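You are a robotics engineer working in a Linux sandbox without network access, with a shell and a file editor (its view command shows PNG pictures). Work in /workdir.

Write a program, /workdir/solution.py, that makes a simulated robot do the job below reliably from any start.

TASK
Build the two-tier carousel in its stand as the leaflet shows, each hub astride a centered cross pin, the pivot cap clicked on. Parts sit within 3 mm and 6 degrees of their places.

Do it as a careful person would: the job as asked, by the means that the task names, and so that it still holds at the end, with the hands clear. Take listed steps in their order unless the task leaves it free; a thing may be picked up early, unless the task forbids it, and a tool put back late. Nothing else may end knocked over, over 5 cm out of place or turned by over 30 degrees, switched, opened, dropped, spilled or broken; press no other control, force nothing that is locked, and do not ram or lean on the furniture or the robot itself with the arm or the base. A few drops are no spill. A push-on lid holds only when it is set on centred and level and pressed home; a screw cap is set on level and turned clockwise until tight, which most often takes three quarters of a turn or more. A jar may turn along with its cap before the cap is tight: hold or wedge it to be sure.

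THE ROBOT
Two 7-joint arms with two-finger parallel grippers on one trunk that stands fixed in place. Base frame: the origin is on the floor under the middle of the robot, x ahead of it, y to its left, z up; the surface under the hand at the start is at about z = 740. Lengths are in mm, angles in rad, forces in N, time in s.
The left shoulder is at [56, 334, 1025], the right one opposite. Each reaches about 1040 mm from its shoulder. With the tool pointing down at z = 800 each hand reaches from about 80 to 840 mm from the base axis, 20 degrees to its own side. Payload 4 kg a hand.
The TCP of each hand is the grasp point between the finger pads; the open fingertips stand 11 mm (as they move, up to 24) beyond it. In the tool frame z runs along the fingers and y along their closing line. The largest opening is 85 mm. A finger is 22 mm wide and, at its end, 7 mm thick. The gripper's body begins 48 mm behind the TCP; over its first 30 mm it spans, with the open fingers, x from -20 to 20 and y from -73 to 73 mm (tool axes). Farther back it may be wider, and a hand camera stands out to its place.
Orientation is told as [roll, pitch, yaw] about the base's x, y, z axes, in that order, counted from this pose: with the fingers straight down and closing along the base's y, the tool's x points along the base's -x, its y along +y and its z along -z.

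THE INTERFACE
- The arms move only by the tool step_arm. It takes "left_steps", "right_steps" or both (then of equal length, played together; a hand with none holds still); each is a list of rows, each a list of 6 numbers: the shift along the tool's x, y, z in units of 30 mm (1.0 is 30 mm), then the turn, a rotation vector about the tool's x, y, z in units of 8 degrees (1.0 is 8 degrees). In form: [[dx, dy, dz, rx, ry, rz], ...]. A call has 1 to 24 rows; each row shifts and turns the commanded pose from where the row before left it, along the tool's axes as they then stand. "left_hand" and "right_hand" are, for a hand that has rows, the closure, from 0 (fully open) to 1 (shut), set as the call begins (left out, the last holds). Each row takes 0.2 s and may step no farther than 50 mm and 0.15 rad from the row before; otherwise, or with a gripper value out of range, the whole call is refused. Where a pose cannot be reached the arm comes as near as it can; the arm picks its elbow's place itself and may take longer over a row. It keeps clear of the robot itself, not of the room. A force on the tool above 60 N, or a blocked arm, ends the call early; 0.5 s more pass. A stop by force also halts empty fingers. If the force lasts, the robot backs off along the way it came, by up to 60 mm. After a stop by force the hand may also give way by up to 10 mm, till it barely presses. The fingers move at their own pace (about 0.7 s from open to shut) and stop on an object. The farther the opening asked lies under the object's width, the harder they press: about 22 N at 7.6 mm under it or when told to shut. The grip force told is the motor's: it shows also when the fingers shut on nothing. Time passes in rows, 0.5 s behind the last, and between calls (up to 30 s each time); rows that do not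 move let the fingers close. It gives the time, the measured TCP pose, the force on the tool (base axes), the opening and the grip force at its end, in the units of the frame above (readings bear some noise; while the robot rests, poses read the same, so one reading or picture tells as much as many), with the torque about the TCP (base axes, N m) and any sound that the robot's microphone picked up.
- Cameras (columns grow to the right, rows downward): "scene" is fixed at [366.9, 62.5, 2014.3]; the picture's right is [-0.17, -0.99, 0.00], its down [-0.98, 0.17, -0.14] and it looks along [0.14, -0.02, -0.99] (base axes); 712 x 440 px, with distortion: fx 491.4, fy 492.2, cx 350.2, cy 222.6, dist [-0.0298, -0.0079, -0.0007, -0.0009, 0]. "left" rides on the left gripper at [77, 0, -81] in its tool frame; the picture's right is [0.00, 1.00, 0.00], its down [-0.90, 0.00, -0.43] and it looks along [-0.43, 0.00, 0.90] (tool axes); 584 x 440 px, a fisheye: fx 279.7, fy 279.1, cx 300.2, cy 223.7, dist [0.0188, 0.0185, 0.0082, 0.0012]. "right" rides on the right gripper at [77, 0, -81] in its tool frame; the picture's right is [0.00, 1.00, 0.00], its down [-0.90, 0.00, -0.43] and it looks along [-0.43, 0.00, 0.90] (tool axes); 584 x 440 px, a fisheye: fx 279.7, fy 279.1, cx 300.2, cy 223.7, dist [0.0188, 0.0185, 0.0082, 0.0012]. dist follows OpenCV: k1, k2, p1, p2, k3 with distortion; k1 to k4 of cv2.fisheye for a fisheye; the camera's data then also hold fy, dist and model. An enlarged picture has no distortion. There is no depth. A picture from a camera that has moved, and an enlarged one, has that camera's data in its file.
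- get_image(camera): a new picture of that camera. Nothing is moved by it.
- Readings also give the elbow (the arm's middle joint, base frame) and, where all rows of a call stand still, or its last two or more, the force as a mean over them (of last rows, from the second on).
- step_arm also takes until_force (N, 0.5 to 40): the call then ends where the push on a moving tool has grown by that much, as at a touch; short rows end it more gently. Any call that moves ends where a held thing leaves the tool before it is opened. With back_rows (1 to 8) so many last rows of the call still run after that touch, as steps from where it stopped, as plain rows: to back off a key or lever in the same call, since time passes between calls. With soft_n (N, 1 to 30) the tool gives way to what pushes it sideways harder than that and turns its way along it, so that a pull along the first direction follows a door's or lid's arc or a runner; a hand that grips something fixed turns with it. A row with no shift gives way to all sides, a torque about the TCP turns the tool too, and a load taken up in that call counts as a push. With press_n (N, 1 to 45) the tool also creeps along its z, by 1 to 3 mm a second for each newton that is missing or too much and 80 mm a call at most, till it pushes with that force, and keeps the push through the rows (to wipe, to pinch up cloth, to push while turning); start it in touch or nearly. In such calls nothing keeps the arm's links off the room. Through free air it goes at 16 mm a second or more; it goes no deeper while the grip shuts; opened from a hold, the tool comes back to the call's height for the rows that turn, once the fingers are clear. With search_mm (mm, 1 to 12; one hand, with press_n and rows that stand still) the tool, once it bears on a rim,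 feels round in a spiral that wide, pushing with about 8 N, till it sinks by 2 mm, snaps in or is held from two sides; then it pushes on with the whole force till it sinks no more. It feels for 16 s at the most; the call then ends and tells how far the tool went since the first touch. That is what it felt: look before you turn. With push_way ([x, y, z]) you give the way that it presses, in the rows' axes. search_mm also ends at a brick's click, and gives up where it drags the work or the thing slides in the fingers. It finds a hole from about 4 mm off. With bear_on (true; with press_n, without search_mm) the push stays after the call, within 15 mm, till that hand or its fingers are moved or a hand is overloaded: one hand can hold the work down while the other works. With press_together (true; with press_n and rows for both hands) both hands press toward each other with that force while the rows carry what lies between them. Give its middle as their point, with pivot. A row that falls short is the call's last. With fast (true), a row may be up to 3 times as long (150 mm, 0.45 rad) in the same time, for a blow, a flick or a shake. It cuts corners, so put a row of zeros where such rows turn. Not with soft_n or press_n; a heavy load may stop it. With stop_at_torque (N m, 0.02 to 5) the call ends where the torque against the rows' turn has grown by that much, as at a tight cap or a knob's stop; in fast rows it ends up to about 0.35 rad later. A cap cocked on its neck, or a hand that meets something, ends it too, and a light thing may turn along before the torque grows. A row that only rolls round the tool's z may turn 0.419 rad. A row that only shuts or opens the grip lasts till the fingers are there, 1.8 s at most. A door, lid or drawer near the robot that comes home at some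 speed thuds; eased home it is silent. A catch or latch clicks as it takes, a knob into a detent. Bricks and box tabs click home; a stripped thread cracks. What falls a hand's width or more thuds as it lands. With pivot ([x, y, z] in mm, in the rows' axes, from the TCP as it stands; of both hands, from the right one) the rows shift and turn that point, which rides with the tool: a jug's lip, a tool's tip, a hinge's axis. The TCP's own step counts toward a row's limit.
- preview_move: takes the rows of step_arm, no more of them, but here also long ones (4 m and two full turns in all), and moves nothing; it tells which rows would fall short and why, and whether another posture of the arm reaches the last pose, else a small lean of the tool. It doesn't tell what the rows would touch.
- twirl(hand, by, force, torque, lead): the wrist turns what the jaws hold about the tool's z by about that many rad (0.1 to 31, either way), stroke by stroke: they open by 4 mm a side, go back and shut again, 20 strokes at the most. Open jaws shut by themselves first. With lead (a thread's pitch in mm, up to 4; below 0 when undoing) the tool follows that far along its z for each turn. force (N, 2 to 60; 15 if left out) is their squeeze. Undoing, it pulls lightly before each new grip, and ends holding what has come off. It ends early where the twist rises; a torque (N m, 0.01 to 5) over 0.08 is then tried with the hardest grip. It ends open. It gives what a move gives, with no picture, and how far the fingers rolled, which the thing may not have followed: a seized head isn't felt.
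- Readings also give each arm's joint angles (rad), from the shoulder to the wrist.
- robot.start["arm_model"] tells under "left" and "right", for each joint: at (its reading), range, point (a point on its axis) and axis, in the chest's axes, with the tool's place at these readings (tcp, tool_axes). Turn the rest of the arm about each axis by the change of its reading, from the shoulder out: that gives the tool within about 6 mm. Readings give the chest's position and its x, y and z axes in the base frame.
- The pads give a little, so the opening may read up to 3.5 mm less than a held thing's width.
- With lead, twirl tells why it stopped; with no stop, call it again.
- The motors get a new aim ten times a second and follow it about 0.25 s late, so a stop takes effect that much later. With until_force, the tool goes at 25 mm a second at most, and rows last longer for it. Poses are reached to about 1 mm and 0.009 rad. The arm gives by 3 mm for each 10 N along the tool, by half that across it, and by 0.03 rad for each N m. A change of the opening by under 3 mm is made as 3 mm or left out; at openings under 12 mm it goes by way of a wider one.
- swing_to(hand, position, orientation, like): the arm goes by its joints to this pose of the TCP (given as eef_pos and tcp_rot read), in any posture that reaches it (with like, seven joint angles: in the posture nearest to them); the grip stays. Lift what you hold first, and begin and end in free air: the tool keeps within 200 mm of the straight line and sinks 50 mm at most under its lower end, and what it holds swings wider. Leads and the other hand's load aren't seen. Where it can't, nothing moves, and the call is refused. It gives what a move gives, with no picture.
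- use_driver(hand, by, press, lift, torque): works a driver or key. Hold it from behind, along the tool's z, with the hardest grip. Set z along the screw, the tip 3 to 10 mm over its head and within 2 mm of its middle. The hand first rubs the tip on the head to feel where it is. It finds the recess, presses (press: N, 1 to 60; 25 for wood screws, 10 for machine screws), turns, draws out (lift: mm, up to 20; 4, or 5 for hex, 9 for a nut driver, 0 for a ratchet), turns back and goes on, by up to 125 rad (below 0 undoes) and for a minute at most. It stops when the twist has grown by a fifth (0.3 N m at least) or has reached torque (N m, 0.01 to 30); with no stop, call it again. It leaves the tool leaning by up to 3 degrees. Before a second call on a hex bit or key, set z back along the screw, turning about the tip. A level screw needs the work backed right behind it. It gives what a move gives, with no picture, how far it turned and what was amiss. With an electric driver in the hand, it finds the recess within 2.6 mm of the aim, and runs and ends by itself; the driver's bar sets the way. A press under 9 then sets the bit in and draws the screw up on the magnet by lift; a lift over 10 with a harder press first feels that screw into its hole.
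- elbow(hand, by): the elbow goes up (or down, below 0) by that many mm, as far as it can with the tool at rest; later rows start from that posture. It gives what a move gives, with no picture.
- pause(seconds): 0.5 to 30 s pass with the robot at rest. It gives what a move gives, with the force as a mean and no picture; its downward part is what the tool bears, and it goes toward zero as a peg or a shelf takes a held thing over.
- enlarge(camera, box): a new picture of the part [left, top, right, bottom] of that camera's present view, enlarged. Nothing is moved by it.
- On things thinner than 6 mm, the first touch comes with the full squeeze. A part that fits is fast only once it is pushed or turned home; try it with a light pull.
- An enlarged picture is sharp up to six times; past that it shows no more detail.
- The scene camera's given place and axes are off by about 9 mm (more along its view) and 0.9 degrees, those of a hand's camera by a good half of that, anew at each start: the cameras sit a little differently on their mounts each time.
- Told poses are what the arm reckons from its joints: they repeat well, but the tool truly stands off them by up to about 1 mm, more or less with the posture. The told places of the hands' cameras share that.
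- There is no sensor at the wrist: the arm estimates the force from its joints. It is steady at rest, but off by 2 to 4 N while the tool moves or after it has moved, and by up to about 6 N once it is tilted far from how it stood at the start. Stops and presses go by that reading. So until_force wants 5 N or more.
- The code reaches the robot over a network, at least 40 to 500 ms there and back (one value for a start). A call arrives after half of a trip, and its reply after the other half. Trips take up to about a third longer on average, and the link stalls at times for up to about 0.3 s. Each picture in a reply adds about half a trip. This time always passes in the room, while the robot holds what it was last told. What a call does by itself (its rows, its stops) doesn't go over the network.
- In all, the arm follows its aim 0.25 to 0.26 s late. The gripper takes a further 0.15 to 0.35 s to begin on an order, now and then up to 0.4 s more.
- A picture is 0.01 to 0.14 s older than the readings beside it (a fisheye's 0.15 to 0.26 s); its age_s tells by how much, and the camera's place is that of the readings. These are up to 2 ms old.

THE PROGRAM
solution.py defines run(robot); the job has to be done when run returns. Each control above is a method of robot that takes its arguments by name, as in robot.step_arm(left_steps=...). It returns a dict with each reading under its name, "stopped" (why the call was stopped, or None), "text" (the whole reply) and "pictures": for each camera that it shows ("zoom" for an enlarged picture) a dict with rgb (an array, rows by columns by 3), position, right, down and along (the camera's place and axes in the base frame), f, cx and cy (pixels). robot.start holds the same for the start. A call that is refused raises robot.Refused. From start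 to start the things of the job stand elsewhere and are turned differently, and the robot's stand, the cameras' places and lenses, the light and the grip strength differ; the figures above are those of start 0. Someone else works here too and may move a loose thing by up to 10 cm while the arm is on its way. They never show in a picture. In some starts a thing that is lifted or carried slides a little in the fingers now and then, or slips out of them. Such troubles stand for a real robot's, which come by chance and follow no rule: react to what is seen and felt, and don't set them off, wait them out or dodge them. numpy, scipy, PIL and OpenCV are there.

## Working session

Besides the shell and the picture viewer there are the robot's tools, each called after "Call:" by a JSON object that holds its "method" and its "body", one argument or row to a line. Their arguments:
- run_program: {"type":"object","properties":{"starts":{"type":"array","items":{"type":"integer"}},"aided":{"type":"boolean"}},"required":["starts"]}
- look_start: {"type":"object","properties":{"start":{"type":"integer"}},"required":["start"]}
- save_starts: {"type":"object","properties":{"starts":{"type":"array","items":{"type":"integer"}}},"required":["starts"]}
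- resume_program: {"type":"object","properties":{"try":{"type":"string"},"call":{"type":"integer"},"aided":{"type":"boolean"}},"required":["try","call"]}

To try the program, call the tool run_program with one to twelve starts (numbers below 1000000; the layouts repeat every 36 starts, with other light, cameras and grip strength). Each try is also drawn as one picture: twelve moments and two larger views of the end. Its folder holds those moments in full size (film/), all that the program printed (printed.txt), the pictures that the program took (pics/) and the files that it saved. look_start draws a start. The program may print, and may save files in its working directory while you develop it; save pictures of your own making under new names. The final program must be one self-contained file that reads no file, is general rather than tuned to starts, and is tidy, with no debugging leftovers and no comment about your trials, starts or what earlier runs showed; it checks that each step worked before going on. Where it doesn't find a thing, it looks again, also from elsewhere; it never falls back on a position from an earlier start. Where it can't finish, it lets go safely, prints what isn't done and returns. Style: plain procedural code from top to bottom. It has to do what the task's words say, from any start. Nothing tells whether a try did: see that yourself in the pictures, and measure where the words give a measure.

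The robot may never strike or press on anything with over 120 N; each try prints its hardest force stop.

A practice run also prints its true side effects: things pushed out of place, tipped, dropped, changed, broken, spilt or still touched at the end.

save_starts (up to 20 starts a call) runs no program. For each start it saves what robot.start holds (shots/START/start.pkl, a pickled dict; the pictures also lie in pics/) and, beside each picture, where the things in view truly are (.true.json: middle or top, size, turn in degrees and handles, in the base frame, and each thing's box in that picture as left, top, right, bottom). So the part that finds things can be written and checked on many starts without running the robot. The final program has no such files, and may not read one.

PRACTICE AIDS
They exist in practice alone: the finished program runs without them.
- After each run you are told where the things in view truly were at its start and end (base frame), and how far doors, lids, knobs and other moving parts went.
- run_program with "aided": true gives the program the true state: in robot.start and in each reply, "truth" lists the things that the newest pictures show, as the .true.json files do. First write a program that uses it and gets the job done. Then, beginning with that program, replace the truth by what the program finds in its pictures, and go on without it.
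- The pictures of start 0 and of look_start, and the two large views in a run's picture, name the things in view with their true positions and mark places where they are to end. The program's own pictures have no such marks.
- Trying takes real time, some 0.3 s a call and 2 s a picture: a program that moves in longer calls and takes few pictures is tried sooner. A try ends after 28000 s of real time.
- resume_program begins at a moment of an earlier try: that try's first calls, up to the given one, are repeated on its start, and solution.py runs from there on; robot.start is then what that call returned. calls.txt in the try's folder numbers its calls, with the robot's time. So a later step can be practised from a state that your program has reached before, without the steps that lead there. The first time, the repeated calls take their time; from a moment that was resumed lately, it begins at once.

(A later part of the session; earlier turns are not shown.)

```bash
cd /workdir && cat src/c_arms.py src/d_find.py
```

```text
# ---------------------------------------------------------------- talking to the robot

HANDS = ("right", "left")
ROW_UNITS = np.array([30.0] * 3 + [math.radians(8)] * 3)
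session = {"random": np.random.default_rng(0)}
now, aim, opening = {}, {}, {}
parts, held, fitted, chosen = {}, {}, {}, {}


class Trouble(Exception):
    """A step did not go as it should."""


def kind_of(name):
    return name.split()[0]


def other_hand(hand):
    return HANDS[hand == "right"]


def call(control, **arguments):
    now.update(getattr(session["robot"], control)(**arguments))
    session["at rest"] = control in ("pause", "enlarge")
    session["snapped"] |= "cap" in chosen and any(sound in now["text"] for sound in ("snap", "click"))
    return now["stopped"]


def rest():
    if not session["at rest"]:
        call("pause", seconds=0.5)


def tool(hand):
    pose = shift(*now[hand + "_eef_pos"])
    pose[:3, :3] = Rotation.from_euler("xyz", now[hand + "_tcp_rot"]).as_matrix()
    return pose @ lean(0)


def joints(hand):
    return np.array(now[hand + "_joint angles"], float)


def move(hand, goal, pace=25.0, **options):
    """Takes the tool straight to a pose, by at most pace mm a row. Returns why it stopped short, if it did."""
    start, way = aim[hand], gap(aim[hand], goal)
    count = max(1, math.ceil(norm(way[:3]) / pace), math.ceil(norm(way[3:]) / 0.1))
    poses = [start @ nudge(way * k / count) for k in range(count + 1)]
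    rows = [(gap(a, b) / ROW_UNITS).tolist() for a, b in zip(poses, poses[1:])]
    for first in range(0, count, 24):
        stopped = call("step_arm", **{hand + "_steps": rows[first:first + 24]}, **options)
        if stopped:
            aim[hand] = start @ nudge(way * np.clip(gap(start, tool(hand))[:3] @ way[:3] / max(way[:3] @ way[:3], 1e-6), 0, 1))
            return stopped
    aim[hand] = goal
    return None


def settle(hand, goal):
    """Takes the tool to a pose, and makes up for it where the arm sags."""
    move(hand, goal, 10)
    for _ in range(2):
        rest()
        miss = goal[:3, 3] - tool(hand)[:3, 3]
        if not 1.0 < norm(miss) < 2.5:
            break
        move(hand, shift(*(miss - 0.4 * unit(miss))) @ goal)
        aim[hand] = goal


def grip(hand, width):
    opening[hand] = width
    call("step_arm", **{hand + "_steps": [[0.0] * 6], hand + "_hand": 1 - width / 85})


def look(hand, point, radius, floor=0.0):
    """An enlarged picture of the ball round a point; edges below the floor are taken as hidden."""
    rest()
    lens = session["lenses"][hand]
    ray = carry(inv(tool(hand) @ MOUNT @ nudge(mount_error[hand])), point)
    middle = [lens["cx"], lens["cy"]] + lens["f"] * math.atan2(norm(ray[:2]), ray[2]) * unit(ray[:2])
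    half = np.clip(lens["f"] * math.atan(radius / norm(ray)), 48, 170)
    corner = np.clip(middle - half, 0, np.array(lens["rgb"].shape[1::-1]) - 2 * half)
    call("enlarge", camera=hand, box=[int(v) for v in np.r_[corner, corner + 2 * half]])
    picture, where = now["pictures"]["zoom"], tool(hand)
    axes = np.transpose([picture["right"], picture["down"], picture["along"]])
    where[:3, :3] = Rotation.from_matrix(axes @ MOUNT[:3, :3].T).as_matrix()
    return dict(hand=hand, tool=where, width=now[hand + "_width"], f=picture["f"], centre=np.array([picture["cx"], picture["cy"]]),
                image=np.log(picture["rgb"].astype(np.float32) + 12), floor=floor,
                load=[(kind_of(held[hand][0]), where @ held[hand][1])] if hand in held else [])


# ---------------------------------------------------------------- planning the arms' ways

ARM_RADIUS = 52.0
TRUNK = solid([((-400, -120, 0), (0, 120, 2000)), ((0, -390, 0), (115, -275, 1060)), ((0, 275, 0), (115, 390, 1060))])
LEAFLET = solid([((0, -1000, 0), (500, 1000, 330))])
arms, furniture = {}, [(TRUNK, np.eye(4))]


def learn_arm(hand, start):
    told = start["arm_model"][hand]
    chest = shift(*start["chest position"])
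    chest[:3, :3] = np.transpose(start["chest axes"])
    points, axes = carry(chest, told["point"]), unit(np.array(told["axis"]) @ chest[:3, :3].T)
    twists = np.zeros((7, 4, 4))
    twists[:, :3, :3] = np.cross(np.eye(3), axes[:, None])
    twists[:, :3, 3] = np.cross(points, axes)
    end = shift(*told["tcp"])
    end[:3, :3] = Rotation.from_matrix(np.transpose(told["tool_axes"])).as_matrix()
    arms[hand] = dict(at=np.array(told["at"]), range=np.array(told["range"]), points=points, axes=axes, twists=twists, tool=chest @ end)


def forward(hand, q):
    """Tool poses, joint places and joint axes for a batch of joint angles."""
    arm = arms[hand]
    angle = (np.atleast_2d(q) - arm["at"])[..., None, None]
    frames = np.eye(4) + np.sin(angle) * arm["twists"] + (1 - np.cos(angle)) * (arm["twists"] @ arm["twists"])
    for joint in range(1, 7):
        frames[:, joint] = frames[:, joint - 1] @ frames[:, joint]
    points, axes = (np.einsum("njab,jb->nja", frames[..., :3, :3], arm[key]) for key in ("points", "axes"))
    return frames[:, -1] @ arm["tool"], points + frames[..., :3, 3], axes


def solve(hand, q, goals, rounds):
    """Joint angles near q for the goals, with the elbow up, and whether they reach them."""
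    readiness = np.array([1, 1, 1, 1, 2, 2, 6])
    for _ in range(rounds):
        poses, points, axes = forward(hand, q)
        twist = Rotation.from_matrix(goals[:, :3, :3] @ poses[:, :3, :3].transpose(0, 2, 1)).as_rotvec()
        error = np.c_[(goals[:, :3, 3] - poses[:, :3, 3]) / 300, twist]
        effect = np.concatenate([np.cross(axes, poses[:, None, :3, 3] - points) / 300, axes], 2)
        eased = effect * readiness[:, None]
        step = (eased @ np.linalg.solve(effect.transpose(0, 2, 1) @ eased + 2e-3 * np.eye(6), error[..., None]))[..., 0]
        q = q + step / np.maximum(1, 1.5 * np.abs(step).max(1, keepdims=True))
        q[:, [1, 3]] = np.maximum(q[:, [1, 3]], [-0.6, 0.05])
    return q, norm(error, axis=1) < 0.004


def arm_spine(points):
    """Points along the middle of the upper arm, the forearm and the wrist."""
    ends = np.stack([points[:, 2], points[:, 3], points[:, 5], points[:, 5] + 1.05 * (points[:, 6] - points[:, 5])], 1)
    share = np.linspace(0, 1, 8)[:, None, None]
    return (ends[:, None, :-1] * (1 - share) + ends[:, None, 1:] * share).reshape(len(points), -1, 3)


def clearance(hand, q, width, load=None, skip=(), floor=FOAM_Z):
    """For each posture, how near the arm, the hand and its load (name, pose in the hand) come to anything else."""
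    poses, points, _ = forward(hand, q)
    body = hand_skin(width)
    if load:
        body = np.vstack([body, carry(load[1], MODELS[kind_of(load[0])]["skin"])])
    spine = arm_spine(points)
    cloud = np.concatenate([spine, body @ poses[:, :3, :3].transpose(0, 2, 1) + poses[:, None, :3, 3]], 1)
    free = cloud[..., 2] - floor
    things = [(MODELS[kind_of(name)], pose) for name, pose in parts.items() if name not in skip]
    for shape, pose in furniture + things:
        near = np.abs(cloud - pose[:3, 3]).max(-1) < shape["size"] + 2 * ARM_RADIUS
        free[near] = np.minimum(free[near], distance(shape, pose, cloud[near]))
    other = other_hand(hand)
    if other not in skip:
        wrist = carry(tool(other), [(0, 0, -20), (0, 0, -75), (40, 0, -115)])
        other_spine = np.vstack([arm_spine(forward(other, joints(other))[1])[0], wrist])
        free = np.minimum(free, cKDTree(other_spine).query(cloud)[0] - 1.5 * ARM_RADIUS)
    free[:, :spine.shape[1]] -= ARM_RADIUS
    return free.min(1)


def postures(hand, ways, width, skip=(), floor=FOAM_Z):
    """For each way (tool poses passed in turn): the best posture to begin it in, and its ease, 0 if there is none."""
    ways, arm = np.array(ways), arms[hand]
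    swivel = np.tile([-1.0, -0.5, 0, 0.5, 1.0], len(ways))
    goals = np.repeat(ways, 5, 0)
    wrist = goals[:, 0, :3, 3] - 309 * goals[:, 0, :3, 2] - arm["points"][1]
    q = np.tile([0, 0.7, 0, 1.4, 0, 1.0, 0], (len(goals), 1))
    q[:, 0], q[:, 2] = arm["axes"][0, 2] * np.arctan2(wrist[:, 1], wrist[:, 0]) + swivel, 0.8 * swivel
    q = (solve(hand, q, goals[:, 0], 16)[0] + math.pi) % (2 * math.pi) - math.pi
    passed, margin = [], np.full(len(q), 0.4)
    for goal in goals.transpose(1, 0, 2, 3):
        q, reached = solve(hand, q, goal, 6)
        limits = np.minimum(q - arm["range"][:, 0], arm["range"][:, 1] - q).min(1)
        margin = np.min([margin, limits - 0.08, q[:, 3] - 0.3, np.abs(q[:, 5]) + 0.05, np.where(reached, 1, -1)], 0)
        passed.append(q)
    ease = np.maximum(margin / 0.4, 0)
    if ease.any():
        room = np.min([clearance(hand, q[ease > 0], width, None, (*skip, other_hand(hand)), floor) for q in passed], 0)
        ease[ease > 0] *= np.clip(room / 25, 0, 1) ** 0.5
    ease *= np.exp(-0.1 * np.abs(swivel) - 0.08 * np.abs(passed[0] - joints(hand)).max(1))
    best = ease.reshape(-1, 5).argmax(1) + 5 * np.arange(len(ways))
    return passed[0][best], ease[best]


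def route(hand, goal):
    """Postures that lead to the goal posture by straight joint moves that touch nothing."""
    random = session["random"]
    ends = np.array([joints(hand), goal])
    exits = np.array(list(product((0, 1), (0, 55, 120), (0, 60, 130, 220, 330))))
    share = np.r_[exits[:, 0], random.uniform(0, 1, 110)][:, None]
    between = ends[0] + share * (ends[1] - ends[0])
    poses = forward(hand, between)[0]
    poses[:len(exits), :3, 3] += np.outer(exits[:, 2], [0, 0, 1]) - exits[:, 1:2] * poses[:len(exits), :3, 2]
    poses[len(exits):, :3, 3] += random.uniform([-160, -130, 0], [60, 130, 380], (110, 3))
    nodes = np.vstack([ends, solve(hand, between, poses, 10)[0]])
    room = clearance(hand, nodes, opening[hand], held.get(hand))
    limits = arms[hand]["range"]
    usable = (room > np.clip(room[:2].min() - 2, 10, 30)) & np.all((nodes > limits[:, 0] + 0.05) & (nodes < limits[:, 1] - 0.05), 1) & (nodes[:, 3] > 0.3)
    usable[:2] = True
    nodes, room = nodes[usable], room[usable]
    apart = np.abs(nodes[:, None] - nodes)
    tight = np.maximum(0, 30 - room) / 15
    cost = 0.5 + apart.max(-1) + 0.3 * apart[..., :4].sum(-1) + tight + tight[:, None]
    cleared = set()
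    while True:
        before, path = dijkstra(cost, indices=1, return_predecessors=True)[1], [0]
        if before[0] < 0:
            raise Trouble("there is no free way for the %s arm" % hand)
        while path[-1] != 1:
            path.append(before[path[-1]])
        legs = [leg for leg in zip(path, path[1:]) if leg not in cleared]
        if not legs:
            return nodes[path[1:]]
        a, b = legs[0]
        q = np.linspace(nodes[a], nodes[b], 4 + int(apart[a, b] @ [35, 35, 25, 25, 15, 15, 6]))
        places = forward(hand, q)[0][:, :3, 3]
        direct = norm(places - np.linspace(places[0], places[-1], len(q)), axis=1).max() < 150
        direct &= places[:, 2].min() > places[[0, -1], 2].min() - 35
        if direct and clearance(hand, q, opening[hand], held.get(hand)).min() > min(24, room[a] - 3, room[b] - 3):
            cleared.add((a, b))
        else:
            cost[a, b] = cost[b, a] = 0


def swing(hand, posture, goal=None, splits=4):
    """One straight joint move. A long one, or one that the arm refuses, is made in halves."""
    pose = forward(hand, posture)[0][0] if goal is None else goal
    if np.abs(posture - joints(hand)).max() < 1.8 or not splits:
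        angles = Rotation.from_matrix((pose @ lean(0))[:3, :3]).as_euler("xyz")
        try:
            stopped = call("swing_to", hand=hand, position=pose[:3, 3].tolist(), orientation=angles.tolist(), like=posture.tolist())
        except session["robot"].Refused:
            if not splits:
                raise Trouble("the %s arm refuses its way" % hand)
        else:
            aim[hand] = tool(hand) if stopped else pose
            if stopped:
                raise Trouble("the %s arm was stopped on its way: %s" % (hand, stopped))
            return
    swing(hand, (joints(hand) + posture) / 2, None, splits - 1)
    swing(hand, posture, goal, splits - 1)


def travel(hand, goal, posture):
    """Swings the arm to a tool pose, round whatever is in the way."""
    for node in route(hand, posture)[:-1]:
        swing(hand, node)
    swing(hand, posture, goal)


def begin(hand, ways, liking=1.0):
    """Takes the tool to the start of the easiest of these ways, and returns that way's number."""
    q, ease = postures(hand, ways, opening[hand])
    best = np.argmax(ease * liking)
    if ease[best] <= 0:
        raise Trouble("a place is out of the %s arm's reach" % hand)
    travel(hand, ways[best][0], q[best])
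    return best


def handier(ways, liking=1.0):
    """The hand that follows one of these ways most easily. The other one is taken out of its way."""
    hand = max(HANDS, key=lambda hand: np.max(postures(hand, ways, opening[hand])[1] * liking))
    park(other_hand(hand))
    return hand


def park(hand):
    place = shift(300, 520 if hand == "left" else -520, 1080)
    if norm(tool(hand)[:3, 3] - place[:3, 3]) > 20:
        begin(hand, [[place @ turn(z=k * math.pi / 4) @ lean(0)] for k in range(8)])
# ---------------------------------------------------------------- finding the parts

SEEN, CLEARLY = 0.3, 0.4


def overlook(hand, point, height=310.0):
    """A picture from above of what lies round a point."""
    choices = [(turn(z=k * math.pi) @ way, math.exp(-2 * abs(tilt)))
               for k in range(2) for tilt in (0.0, 0.2, -0.2, 0.4, -0.4, 0.6, -0.6) for way in (turn(y=tilt), turn(x=tilt))]
    begin(hand, [[shift(*point) @ way @ lean(0) @ shift(z=-height)] for way, _ in choices], np.array([liking for _, liking in choices]))
    return look(hand, point, 300)


def level_grid(low, high, z, pitch):
    x, y = np.meshgrid(np.arange(low[0], high[0], pitch), np.arange(low[1], high[1], pitch))
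    return np.dstack([x, y, np.full_like(x, z)])


def paleness(image):
    """0 on the wood, about 0.4 on the foam and about 1 on the parts, whatever the shadows."""
    blue = cv2.GaussianBlur(image[..., 2] - image[..., 0], (0, 0), 1.0)
    return np.clip((blue - np.percentile(blue, 10)) / 0.45, 0, 1.4)


def speckle(image):
    grey = image.mean(-1)
    grain = np.abs(grey - cv2.GaussianBlur(grey, (0, 0), 2.0))
    return cv2.medianBlur(np.clip(grain * 3000, 0, 255).astype(np.uint8), 9) * (paleness(image) < 0.75) / np.float32(255)


def mosaic(views, grid, layer):
    """A map of what a layer of the pictures shows at the grid's points, mostly as seen from straight above."""
    total, weights = np.zeros(grid.shape[:2], np.float32), np.full(grid.shape[:2], 1e-12, np.float32)
    for view in views:
        pixels = project(view, grid)[0]
        weight = unit(camera_pose(view)[:3, 3] - grid)[..., 2] ** 40 * past_fingers(view, grid)
        total += weight * sample(layer(view["image"]), pixels)
        weights += weight
    return total / weights


def outlines(lying, views, low, high, count):
    """The poses, clearest first, at which the views show a pale patch as long and wide as these edge points."""
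    pitch = 1.5
    lowest, highest = lying.min(0), lying.max(0)
    middle, half = (lowest + highest) / 2, (highest - lowest)[:2] / 2
    grid = level_grid(low, high, middle[2], pitch)
    pale = mosaic(views, grid, paleness)
    size = pale.shape[::-1]
    side = int(math.hypot(*size))
    depth = np.clip(half, 3, 7)
    beyond = 1 + 0.12 * (highest - lowest)[2] + 3
    angles = np.arange(0, math.pi, np.clip(0.7 * (half.min() + 2) / half.max(), 0.05, 0.2))
    scores = []
    for angle in angles:
        onto = cv2.getRotationMatrix2D((size[0] / 2, size[1] / 2), math.degrees(angle), 1)
        onto[:, 2] += (side - np.array(size)) / 2
        turned, steps = cv2.warpAffine(pale, onto, (side, side), borderMode=cv2.BORDER_REPLICATE), []
        for axis in (0, 1):
            length = 2 * max(half[1 - axis] - 0.6 * half[axis], 0.4 * half[1 - axis], 1.5)
            strips = cv2.blur(turned, tuple(int(v / pitch) | 1 for v in np.roll([depth[axis], length], axis)))
            inner, outer = round((half[axis] - depth[axis] / 2 - 0.5) / pitch), round((half[axis] + beyond) / pitch)
            steps += [np.roll(strips, way * inner, 1 - axis) - np.roll(strips, way * outer, 1 - axis) for way in (1, -1)]
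        scores.append(cv2.warpAffine(reduce(np.minimum, steps) / 2 + sum(steps) / 8, onto, size, flags=cv2.WARP_INVERSE_MAP))
    best, found = np.max(scores, 0), []
    for _ in range(count):
        row, column = np.unravel_index(best.argmax(), best.shape)
        if best[row, column] < 0.12:
            break
        angle = angles[np.argmax([score[row, column] for score in scores])]
        found.append(shift(*grid[row, column, :2]) @ turn(z=angle) @ shift(*-middle[:2]))
        best[np.all(np.abs(carry(inv(found[-1]), grid) - middle)[..., :2] < half + 12, -1)] = 0
    return found


def past_fingers(view, points):
    pixels = project(view, points)[0]
    return in_picture(view, pixels) & (pixels[..., 1] - view["centre"][1] < 0.17 * view["f"])


def sightings(kinds, resting, floor, views, low, high, count):
    """Up to count parts, of these like-sized kinds, that rest so (a pose at x = y = 0) between low and high and are not yet known.

    Each is told as its pose and its support for each of the kinds. The last view is the present one: what it shows is enlarged.
    """
    lying = carry(resting, MODELS[kinds[0]]["runs"].reshape(-1, 3))
    lying = lying[lying[:, 2] > floor - 1]
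    found = []
    for place in outlines(lying, views, low, high, count + 12):
        middle = shift(*carry(place, (lying.min(0) + lying.max(0)) / 2))
        if len(found) == count or any(distance(MODELS[kind_of(name)], pose, middle[:3, 3]) < 6 for name, pose in parts.items()):
            continue
        near = sorted(views, key=lambda view: norm(project(view, middle[:3, 3])[0] - 292))
        near = [dict(view, floor=floor) for view in near[:2]]
        fits, closer = {}, {}
        for kind in kinds:
            square = resting[2, 2] > 0.99 and kind in ("socket", "hub", "tray")
            spread, tried = [4, 4, 0.7, 0.005, 0.005, 0.15 if square else 0.02 if kind == "pole" else 0.05], []
            for spin in np.arange(0, QUARTER, 0.27) if square else (0,) if resting[2, 2] > 0.99 else (0, math.pi):
                guess = middle @ turn(z=spin) @ inv(middle) @ place @ resting
                point, radius = focus(kind, guess)
                key = spin if kind == "pole" else 0
                if key not in closer:
                    in_view = kind != "tray" and past_fingers(views[-1], point)
                    closer[key] = [look(views[-1]["hand"], point, radius + 10, floor)] if in_view else near
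                tried.append((*fit(kind, guess, closer[key][:1], spread, middle), key))
            pose, _, key = max(tried, key=lambda result: result[1])
            fits[kind] = fit(kind, pose, closer[key], np.multiply(spread, 0.5), middle)
        if max(support for _, support in fits.values()) > SEEN:
            found.append(fits)
    return found


def calibrate(hand, spot):
    """Finds how a camera sits on its mount, from the speckles of the foam round a spot as several poses show them."""
    stops = [(0, 0, -95, 0, 0, 0.9), (0, 0, -95, 0, 0, 0), (0, 0, -95, 0, 0, -0.9), (0, 0, -200, 0, 0, -0.9), (0, 0, -200, 0, 0, 0.9),
             (-30, 50, -135, 0, 0, 0), (30, -50, -135, 0, 0, 0), (0, 0, -120, 0, 0.4, 0), (0, 0, -120, 0, -0.3, 0)]
    outward = spot - arms[hand]["points"][1]
    above = [shift(*spot) @ turn(z=math.atan2(outward[1], outward[0])) @ lean(tilt) @ turn(z=math.pi) for tilt in (0.1, 0.3, 0.5)]
    ways, views = [[pose @ nudge(stop) for stop in stops] for pose in above], []
    for pose in ways[begin(hand, ways, np.array([1, 0.8, 0.6]))]:
        move(hand, pose, 45)
        views.append(look(hand, spot, 0.5 * norm(pose[:3, 3] - spot) + 40))
    grid, sift, marks = level_grid(spot - 100, spot + 100, FOAM_Z, 0.4), cv2.SIFT_create(1500, contrastThreshold=0.02), []
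    for view in views:
        grey = np.exp(sample(view["image"], project(view, grid)[0])).mean(-1)
        keys, codes = sift.detectAndCompute(np.clip(grey * 100 / np.median(grey), 0, 255).astype(np.uint8), None)
        points = grid[0, 0] + 0.4 * np.array([(*key.pt, 0) for key in keys])
        marks.append((points, project(view, points)[0], codes))
    pairs = []
    for i, j in combinations(range(len(views)), 2):
        found = cv2.BFMatcher().knnMatch(marks[i][2], marks[j][2], k=2)
        same = np.array([(a.queryIdx, a.trainIdx) for a, b in found if a.distance < 0.7 * b.distance], int).reshape(-1, 2)
        if len(same) >= 15:
            apart = marks[i][0][same[:, 0]] - marks[j][0][same[:, 1]]
            same = same[norm(apart - np.median(apart, 0), axis=1) < 4]
        if len(same) >= 15:
            same = same[::max(1, len(same) // 80)]
            pairs.append((views[i], marks[i][1][same[:, 0]], views[j], marks[j][1][same[:, 1]]))
    if len(pairs) < 12:
        raise Trouble("the %s camera saw too little of the foam" % hand)

    def on_foam(view, pixels, z):
        camera = camera_pose(view)
        rays = np.c_[(pixels - view["centre"]) / view["f"], np.ones(len(pixels))] @ camera[:3, :3].T
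        return (camera[:2, 3] + rays[:, :2] * (z - camera[2, 3]) / rays[:, 2:]).ravel()

    def mismatch(x):
        mount_error[hand] = x[:6]
        z = FOAM_Z + x[6]
        return np.concatenate([on_foam(a, in_a, z) - on_foam(b, in_b, z) for a, in_a, b, in_b in pairs] + [np.full(50, 0.3 * x[6])])

    mount_error[hand] = least_squares(mismatch, np.zeros(7), loss="soft_l1", f_scale=0.3, x_scale=[1, 1, 1] + [0.005] * 3 + [1]).x[:6]


TABLE_LOW, TABLE_HIGH = (170, -760), (900, 660)
SURVEY = {"left": ((400, 330), (720, 140), (720, 400)), "right": ((400, -130), (400, -480), (720, -480), (720, -150))}
LYING = turn(x=QUARTER)
STOCK = {"tray": (2, shift(z=TABLE_Z), TABLE_Z), "socket": (1, shift(z=SOCKET_Z), SOCKET_Z - 20),
         "pole": (1, shift(z=781.5) @ LYING, FOAM_Z), "partition": (8, shift(z=771), FOAM_Z),
         "hub": (2, shift(z=FOAM_Z), FOAM_Z), "collar": (2, shift(z=FOAM_Z), FOAM_Z),
         "pin": (2, shift(z=775) @ LYING, FOAM_Z), "cap": (1, shift(z=FOAM_Z), FOAM_Z)}


def survey():
    """Looks the table over, calibrates both cameras on the foam mats and notes where the parts are."""
    views = []
    for hand, side in (("left", 1), ("right", -1)):
        park(other_hand(hand))
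        own = [overlook(hand, np.array([x, y, FOAM_Z])) for x, y in SURVEY[hand]]
        grid = level_grid(TABLE_LOW, TABLE_HIGH, FOAM_Z, 3)
        foam = cv2.blur(mosaic(own, grid, speckle), (31, 61)) * (side * grid[..., 1] > 0)
        spot = grid[foam > 0.75 * foam.max()].mean(0)
        furniture[1:] = [(LEAFLET, shift(spot[0] + 85, 0, TABLE_Z) @ turn(y=0.47))]
        calibrate(hand, spot)
        views += own + [overlook(hand, spot, 280)]
    for kind, (count, resting, floor) in STOCK.items():
        if kind == "hub":
            discs = sightings(("hub", "collar"), resting, floor, views, TABLE_LOW, TABLE_HIGH, 4)
            discs.sort(key=lambda fits: fits["collar"][1] - fits["hub"][1])
        found = discs[:2] if kind == "hub" else discs[2:] if kind == "collar" else \
            sightings((kind,), resting, floor, views, TABLE_LOW, TABLE_HIGH, count)
        poses = sorted((fits[kind][0] for fits in found), key=lambda pose: pose[0, 3] if kind == "pin" else -pose[1, 3])
        for number, pose in enumerate(poses, 1):
            parts[kind if count == 1 else "%s %d" % (kind, number)] = pose
    across = math.atan2(parts["pole"][0, 2], -parts["pole"][1, 2])
    for name in ("hub 1", "hub 2"):
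        parts[name] = parts[name] @ turn(z=QUARTER * round((across - heading(parts[name])) / QUARTER))


def refind(name):
    """Looks for a loose part round where it was last known."""
    kind, last = kind_of(name), parts.pop(name)
    _, resting, floor = STOCK[kind]
    middle = focus(kind, last)[0]
    hand = "left" if middle[1] > 0 else "right"
    park(other_hand(hand))
    views = [overlook(hand, middle, 280)]
    reach = MODELS[kind]["size"] + 130
    found = sightings((kind,), resting, floor, views, middle - reach, middle + reach, 1)
    if not found:
        raise Trouble("the %s is not to be found" % name)
    pose = found[0][kind][0]
    parts[name] = pose @ turn(z=QUARTER * round((heading(last) - heading(pose)) / QUARTER)) if kind == "hub" else pose
```

```bash
cd /workdir && cat src/e_handle.py
```

```text
# ---------------------------------------------------------------- handling the parts

LEAN = math.radians(42)
WIDTHS = dict(pole=19.0, pin=6.0, hub=30.0, tray=62.0, partition=5.0, collar=32.0, cap=27.0)
ALONG_PIN = np.array([[0, 1, 0, 0], [0, 0, 1, 0], [1, 0, 0, 0], [0, 0, 0, 1.0]])
HOVER = 55.0
LET_GO = dict(pole=0.0, pin=21.5, hub=0.0, tray=0.0, partition=1.0, collar=0.5, cap=2.0)


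def jaw_room(kind):
    return WIDTHS[kind] + (16 if kind in ("partition", "pin") else 20)


def spins(count):
    return [turn(z=2 * math.pi * k / count) for k in range(count)]


def grasps(kind):
    """The tool poses, in the part's frame, by which it can be held, each with a liking for it."""
    def pinch(x, z, tilt=LEAN):
        return shift(x, 0, z) @ lean(tilt) @ shift(-11 * np.sign(tilt), 0, -fingertip(WIDTHS[kind]))

    if kind == "pole":
        return [(turn(z=roll - QUARTER) @ pinch(-3.6, 95, tilt), 0.2 + 2 * abs(roll))
                for roll in (0, 0.25, -0.25, 0.4, -0.4) for tilt in (0.785, 0.68)]
    if kind == "pin":
        return [(end @ turn(z=roll) @ ALONG_PIN @ pinch(-7, -8.5), 1 - abs(roll))
                for end in (np.eye(4), turn(y=math.pi)) for roll in (0, 0.2, -0.2, 0.35, -0.35)]
    if kind == "partition":
        return [(spin @ pinch(x - 5 * np.sign(tilt), 5, tilt), (1 - abs(x) / 100) * (1 - 0.3 * abs(tilt)))
                for spin in spins(2) for x in (0, 25, -25) for tilt in (0, 0.25, -0.25, 0.5, -0.5, 0.72, -0.72)]
    count, x, z = dict(hub=(4, -0.2, 18.0), tray=(4, -1.3, 6.5), collar=(24, 0, 5.2), cap=(24, 0, 2.7))[kind]
    return [(spin @ pinch(x, z), 1.0) for spin in spins(count)]


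def site(name):
    """Where a part belongs: the part that takes it, its possible poses on that, and its gates, which are the distances from
    there at which it has to enter something."""
    kind, number = kind_of(name), int((name.split() + [1])[1]) - 1
    hole = HOLES[number // 4 if kind == "partition" else number]
    if kind == "pole":
        return "socket", spins(4), [FOOT]
    if kind == "pin":
        rolls = (0, 0.35, -0.35, 0.7, -0.7)
        return "pole", [shift(z=hole) @ spin @ turn(x=roll) @ inv(ALONG_PIN) @ end for spin in spins(2) for roll in rolls
                        for end in (np.eye(4), turn(y=math.pi))], [PIN_HALF + POLE_R]
    if kind == "partition":
        slot = turn(z=(0, 2, 1, 3)[number % 4] * QUARTER) @ shift(SLOT_R, 0, TRAY_FLOOR + 25)
        return "tray %d" % (number // 4 + 1), [slot @ spin for spin in spins(2)], [TRAY_TOP - TRAY_FLOOR]
    if kind == "tray":
        hub = inv(parts["pole"]) @ parts["hub %d" % (number + 1)]
        seat = shift(*carry(hub, (0, 0, HUB_FLANGE))) @ turn(z=heading(hub))
        return "pole", [seat @ spin for spin in spins(4)], [POLE_TOP - seat[2, 3], HUB_TOP - HUB_FLANGE]
    hub = hole + 3 - HUB_SLOT
    height, count = dict(hub=(hub, 2), collar=(hub + HUB_FLANGE + TRAY_FLOOR + 50, 24), cap=(POLE_TOP - CAP_BORE, 24))[kind]
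    return "pole", [shift(z=height) @ spin for spin in spins(count)], [POLE_TOP - height] + [HUB_SLOT] * (kind == "hub")


def outward(kind, seat, in_hand):
    """The direction in which a held part comes away from its seat."""
    return seat[:3, 2] * (np.sign(inv(in_hand)[2, 3]) if kind == "pin" else 1)


def withdrawn(kind, seat, in_hand, back):
    """The tool's pose while the part that it holds is still that far from its seat."""
    return shift(*back * outward(kind, seat, in_hand)) @ seat @ inv(in_hand)


def placing_way(kind, seat, in_hand, gates):
    way = [withdrawn(kind, seat, in_hand, back) for back in np.linspace(gates[0] + 22, LET_GO[kind], 2 + int(gates[0] / 70))]
    return way + [way[-1] @ shift(z=-50)]


def choose(name):
    """The hand and the grasp that best serve both for taking a part and for fitting it, and the posture above the part."""
    kind, (base, seats, gates) = kind_of(name), site(name)
    options, best = grasps(kind), (0, None, None, None)
    for hand in HANDS:
        ways = [[shift(z=HOVER) @ parts[name] @ grasp, parts[name] @ grasp] for grasp, _ in options]
        q, ease = postures(hand, ways, jaw_room(kind), (name,), floor_under(name))
        ease *= [liking for _, liking in options]
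        able = [k for k in np.argsort(-ease)[:max(3, 90 // len(seats))] if ease[k] > 0]
        if able:
            ways = [placing_way(kind, parts[base] @ seat, inv(options[k][0]), gates) for k in able for seat in seats]
            both = ease[able] * postures(hand, ways, jaw_room(kind), (name,))[1].reshape(len(able), -1).max(1)
            both *= 1.0 if (hand == "left") == (parts[name][1, 3] > 0) else 0.6
            if both.max() > best[0]:
                k = able[both.argmax()]
                best = (both.max(), hand, options[k][0], q[k])
    if not best[0]:
        raise Trouble("neither hand can take the %s to its place" % name)
    return best[1:]


def floor_under(name):
    return STOCK[kind_of(name)][2]


def refit(kind, guess, views, spread, basis, others):
    """A fit near the guess, or one farther off where that is clearly better."""
    near = fit(kind, guess, views, spread, basis, others)
    far = fit(kind, guess, views, np.multiply(spread, 4), basis, others)
    if far[1] > near[1] + 0.03:
        far = fit(kind, far[0], views, spread, basis, others)
    return far if far[1] > near[1] + 0.07 else near


def riders(name):
    return [rider for other, base in fitted.items() if base == name for rider in [other] + riders(other)]


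def measure(name, views, spread, basis=None, needed=SEEN):
    """Refits a part to the views, and tells whether it was seen there. What sits on the part moves with it."""
    others = [(kind_of(other), pose) for other, pose in parts.items()
              if other != name and distance(MODELS[kind_of(other)], pose, carry(views[0]["tool"], (40, 0, -20))) < 150]
    pose, support = refit(kind_of(name), parts[name], views, spread, basis, others)
    if support > needed:
        change = pose @ inv(parts[name])
        for moved in [name] + riders(name):
            parts[moved] = change @ parts[moved]
    return support > needed


def measure_load(hand, view):
    """Refits the held part in the hand, and tells whether it was seen there."""
    name, in_hand = held[hand]
    kind = kind_of(name)
    others = [(kind_of(other), inv(view["tool"]) @ parts[other]) for other in ("pole", "socket") if other in parts]
    pads = shift(z=fingertip(WIDTHS[kind]) - 10) @ turn(y=math.atan2(in_hand[0, 2], in_hand[2, 2]))
    spread = [0.6, 0.3, 1.5, 0.004, 0.015, 0.03 if kind == "pole" else 0.004]
    if kind == "partition":
        spread[0], spread[2], spread[4] = 0.01, 0.01, 0.0001
    pose, support = refit(kind, in_hand, [dict(view, tool=np.eye(4), floor=-1000, load=[])], spread, pads, others)
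    if support > SEEN:
        held[hand] = (name, pose)
    return support > SEEN


def stereo(hand, point, radius, floor=0.0, orbit=False):
    """Two pictures of a point, from left and right of where the tool is; in an orbit the tool turns round the point."""
    middle, views = aim[hand], []
    for side in (1, -1):
        move(hand, shift(*point) @ turn(z=0.17 * side) @ shift(*-point) @ middle if orbit else middle @ shift(y=30 * side))
        views.append(look(hand, point, radius, floor))
    return views


def close_up(hand, name, floor=0.0):
    """Two pictures of a part that lies under the fingers. They stand aside for a partition, so that both its ends show."""
    middle, (point, radius) = aim[hand], focus(kind_of(name), parts[name])
    if kind_of(name) == "partition":
        move(hand, shift(z=12) @ shift(*-40 * unit(middle[:3, 0] * [1, 1, 0])) @ middle)
    views = stereo(hand, point, radius, floor)
    move(hand, middle)
    return views


def take(hand, name, grasp):
    """Shuts the fingers, which are round the part."""
    width = WIDTHS[kind_of(name)]
    offset = gap(tool(hand), parts[name] @ grasp)
    grip(hand, max(0.0, width - 10))
    if not -4.5 < now[hand + "_width"] - width < 1.5:
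        raise Trouble("the fingers missed the %s" % name)
    opening[hand] = width
    held[hand] = (name, shift(offset[0], 0, offset[2]) @ inv(grasp))
    del parts[name]


def release(hand):
    name, in_hand = held.pop(hand)
    parts[name] = tool(hand) @ in_hand
    grip(hand, jaw_room(kind_of(name)))


def fetch(name):
    """Picks a part up, and returns the hand that holds it."""
    kind, floor = kind_of(name), floor_under(name)
    hand, grasp, posture = choose(name)
    park(other_hand(hand))
    travel(hand, shift(z=HOVER) @ parts[name] @ grasp, posture)
    if abs(opening[hand] - jaw_room(kind)) > 1:
        grip(hand, jaw_room(kind))
    point, radius = focus(kind, parts[name])
    tilt = 0.02 if kind in ("partition", "pole") else 0.003
    try:
        if not measure(name, close_up(hand, name, floor), [2, 2, 0.7, tilt, tilt, 0.025], shift(*point), CLEARLY):
            raise Trouble("the %s is not where it was" % name)
        for height in (27, 0):
            if move(hand, shift(z=height + 3) @ parts[name] @ grasp, 5, until_force=7) or norm(gap(aim[hand], tool(hand))[:3]) > 2.8:
                raise Trouble("the fingers met something at the %s" % name)
            if not height:
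                settle(hand, parts[name] @ grasp)
            if not measure(name, [look(hand, point, radius, floor)], [0.5, 0.5, 0.4, 0.003, 0.003, 0.005], shift(*point), CLEARLY):
                raise Trouble("the %s is no longer under the fingers" % name)
        take(hand, name, grasp)
    except Trouble:
        grip(hand, jaw_room(kind))
        move(hand, shift(z=HOVER) @ aim[hand])
        raise
    if move(hand, shift(z=25) @ aim[hand], 4, until_force=15) or move(hand, shift(z=HOVER) @ aim[hand], 15):
        raise Trouble("the %s did not come up freely" % name)
    return hand


PLAY = dict(socket=[2, 2, 0.7, 0.003, 0.003, 0.02], pole=[1.2, 1.2, 0.4, 0.005, 0.005, 0.01], tray=[1.5, 1.5, 1, 0.012, 0.012, 0.02])
TRIES = [(0, 0, 0), (1, 0, 0), (-1, 0, 0), (0, 0, 1), (0, 0, -1), (0, 0.8, 0), (0, -0.8, 0), (2, 0, 0), (-2, 0, 0), (0, 0, 2), (0, 0, -2)]


def seat_of(name):
    base, seats, _ = site(name)
    return parts[base] @ seats[chosen[name]]


def target(hand, back):
    """The tool's pose while its load is still that far from its seat."""
    name, in_hand = held[hand]
    return withdrawn(kind_of(name), seat_of(name), in_hand, back)


def still_out(hand):
    """How far the held part is from its seat."""
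    name, in_hand = held[hand]
    ends = [(-55, 0, 0), (55, 0, 0)] if kind_of(name) == "partition" else [(0, 0, 0)]
    return max((carry(tool(hand) @ in_hand, ends) - carry(seat_of(name), ends)) @ outward(kind_of(name), seat_of(name), in_hand))


def sight(hand, twice=False):
    """Looks at the held part and at what takes it, and refits both."""
    name, in_hand = held[hand]
    kind, (base, _, gates) = kind_of(name), site(name)
    threaded = base == "pole" and kind != "pin" and still_out(hand) < gates[0] - 40
    height, radius = dict(pole=(0, 75), partition=(-10, 120), tray=(25, 65)).get(kind, (0, 55))
    point = carry(tool(hand) @ in_hand, (0, 0, height))
    views = stereo(hand, point, radius, orbit=threaded) if twice else [look(hand, point, radius)]
    if not measure_load(hand, views[-1]):
        raise Trouble("the %s is not seen in the hand" % name)
    if kind != "tray" or threaded:
        views = [dict(view, load=[(kind, view["tool"] @ held[hand][1])]) for view in views]
        if not measure(base, views, np.multiply(PLAY[kind_of(base)], 1 if twice else 0.35)) and twice:
            raise Trouble("the %s is not where it was" % base)


def enter(hand, gate):
    """Feeds the held part through a gate; where it catches, it backs off, looks again and tries a little aside."""
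    name = held[hand][0]
    kind = kind_of(name)
    for ahead, across, spin in sorted(TRIES, key=lambda step: kind == "pole" and any(step[:2])):
        in_hand = held[hand][1]
        closing = in_hand[1, :3]
        aside = shift(*ahead * np.cross(closing, (0, 0, 1)) + across * closing) @ turn(z=spin * dict(pole=0.05, partition=0.004).get(kind, 0.02))
        settle(hand, target(hand, gate + 2.5) @ in_hand @ aside @ inv(in_hand))
        move(hand, target(hand, max(gate - 5.5, 0)) @ in_hand @ aside @ inv(in_hand), 1.2, until_force=7)
        sight(hand)
        if still_out(hand) < gate - 3.5:
            held[hand] = (name, held[hand][1] @ inv(aside))
            return
        move(hand, shift(*7 * outward(kind, seat_of(name), in_hand)) @ aim[hand], 4)
        sight(hand)
    raise Trouble("the %s does not go in" % name)


def mount(hand):
    """Takes the held part to its place, lines it up by sight, feeds it in and lets it go."""
    name, in_hand = held[hand]
    kind, (base, seats, gates) = kind_of(name), site(name)
    chosen[name] = begin(hand, [placing_way(kind, parts[base] @ seat, in_hand, gates) for seat in seats])
    sight(hand, twice=kind != "tray")
    move(hand, target(hand, gates[0] + 12))
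    for gate in gates:
        if gate < gates[0]:
            if move(hand, target(hand, gate + 9), 5, until_force=10):
                raise Trouble("the %s sticks on the pole" % name)
            sight(hand, twice=kind == "tray")
            move(hand, target(hand, gate + 8))
        enter(hand, gate)
    if still_out(hand) > LET_GO[kind] + 10:
        move(hand, target(hand, LET_GO[kind] + 6), 5, until_force=10)
    move(hand, target(hand, LET_GO[kind]), 1.5, until_force=7)
    sight(hand)
    if still_out(hand) > LET_GO[kind] + dict(pole=15, tray=6, partition=8, collar=10, cap=6).get(kind, 2.5):
        raise Trouble("the %s does not go home" % name)
    release(hand)
    fitted[name] = base
    if kind == "pin":
        centre_pin(hand, name, in_hand)
        return inspect(hand, name)
    move(hand, aim[hand] @ shift(z=-50))
    return inspect(hand, name)


def inspect(hand, name):
    """Measures a part that has been let go against what takes it, and returns how it sits: its shift and turn from its seat."""
    base, views = site(name)[0], close_up(hand, name)
    measure(base, views, PLAY[kind_of(base)])
    if not measure(name, views, [1, 1, 1.5, 0.012, 0.012, 0.015]):
        raise Trouble("the %s is not seen in its place" % name)
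    return gap(seat_of(name), parts[name])


def centre_pin(hand, name, in_hand):
    """Takes a pin that is part way in anew by its end, and pushes it on till it is centred."""
    home = withdrawn("pin", seat_of(name), in_hand, LET_GO["pin"])
    grasp = inv(seat_of(name)) @ home
    for _ in range(3):
        move(hand, parts[name] @ grasp @ shift(z=-45))
        if abs(inspect(hand, name)[2]) < 1.2:
            return
        move(hand, parts[name] @ grasp @ shift(z=-6), 10)
        settle(hand, parts[name] @ grasp)
        take(hand, name, grasp)
        del fitted[name]
        sight(hand)
        settle(hand, target(hand, still_out(hand)))
        move(hand, target(hand, 0), 2, until_force=8)
        release(hand)
        fitted[name] = "pole"
    raise Trouble("the %s cannot be centred" % name)


def press_cap():
    """Presses the cap straight down with shut fingers, harder each time, till it clicks."""
    top = shift(*carry(parts["cap"], (0, 0, CAP_TOP + 35)))
    choices = list(product(spins(12), (0.0, 0.12, 0.25)))
    ways = [[top @ spin @ lean(tilt) @ shift(z=-fingertip(6))] for spin, tilt in choices]
    liking = np.array([1 - 2 * tilt for _, tilt in choices])
    hand = handier(ways, liking)
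    above = ways[begin(hand, ways, liking)][0]
    grip(hand, 0)
    for force in (25, 35, 45):
        move(hand, shift(z=-31) @ above, 8, until_force=8)
        call("step_arm", **{hand + "_steps": [[0.0] * 6] * 8}, press_n=force, push_way=(-above[2, :3]).tolist())
        move(hand, shift(z=40) @ aim[hand])
        aim[hand] = tool(hand)
        if session["snapped"]:
            return
    raise Trouble("the cap does not click on")


def connect(robot):
    now.update(robot.start)
    session.update({"robot": robot, "at rest": True, "snapped": False, "lenses": robot.start["pictures"]})
    for hand in HANDS:
        learn_arm(hand, robot.start)
        aim[hand], opening[hand], mount_error[hand] = tool(hand), 85.0, np.zeros(6)
```

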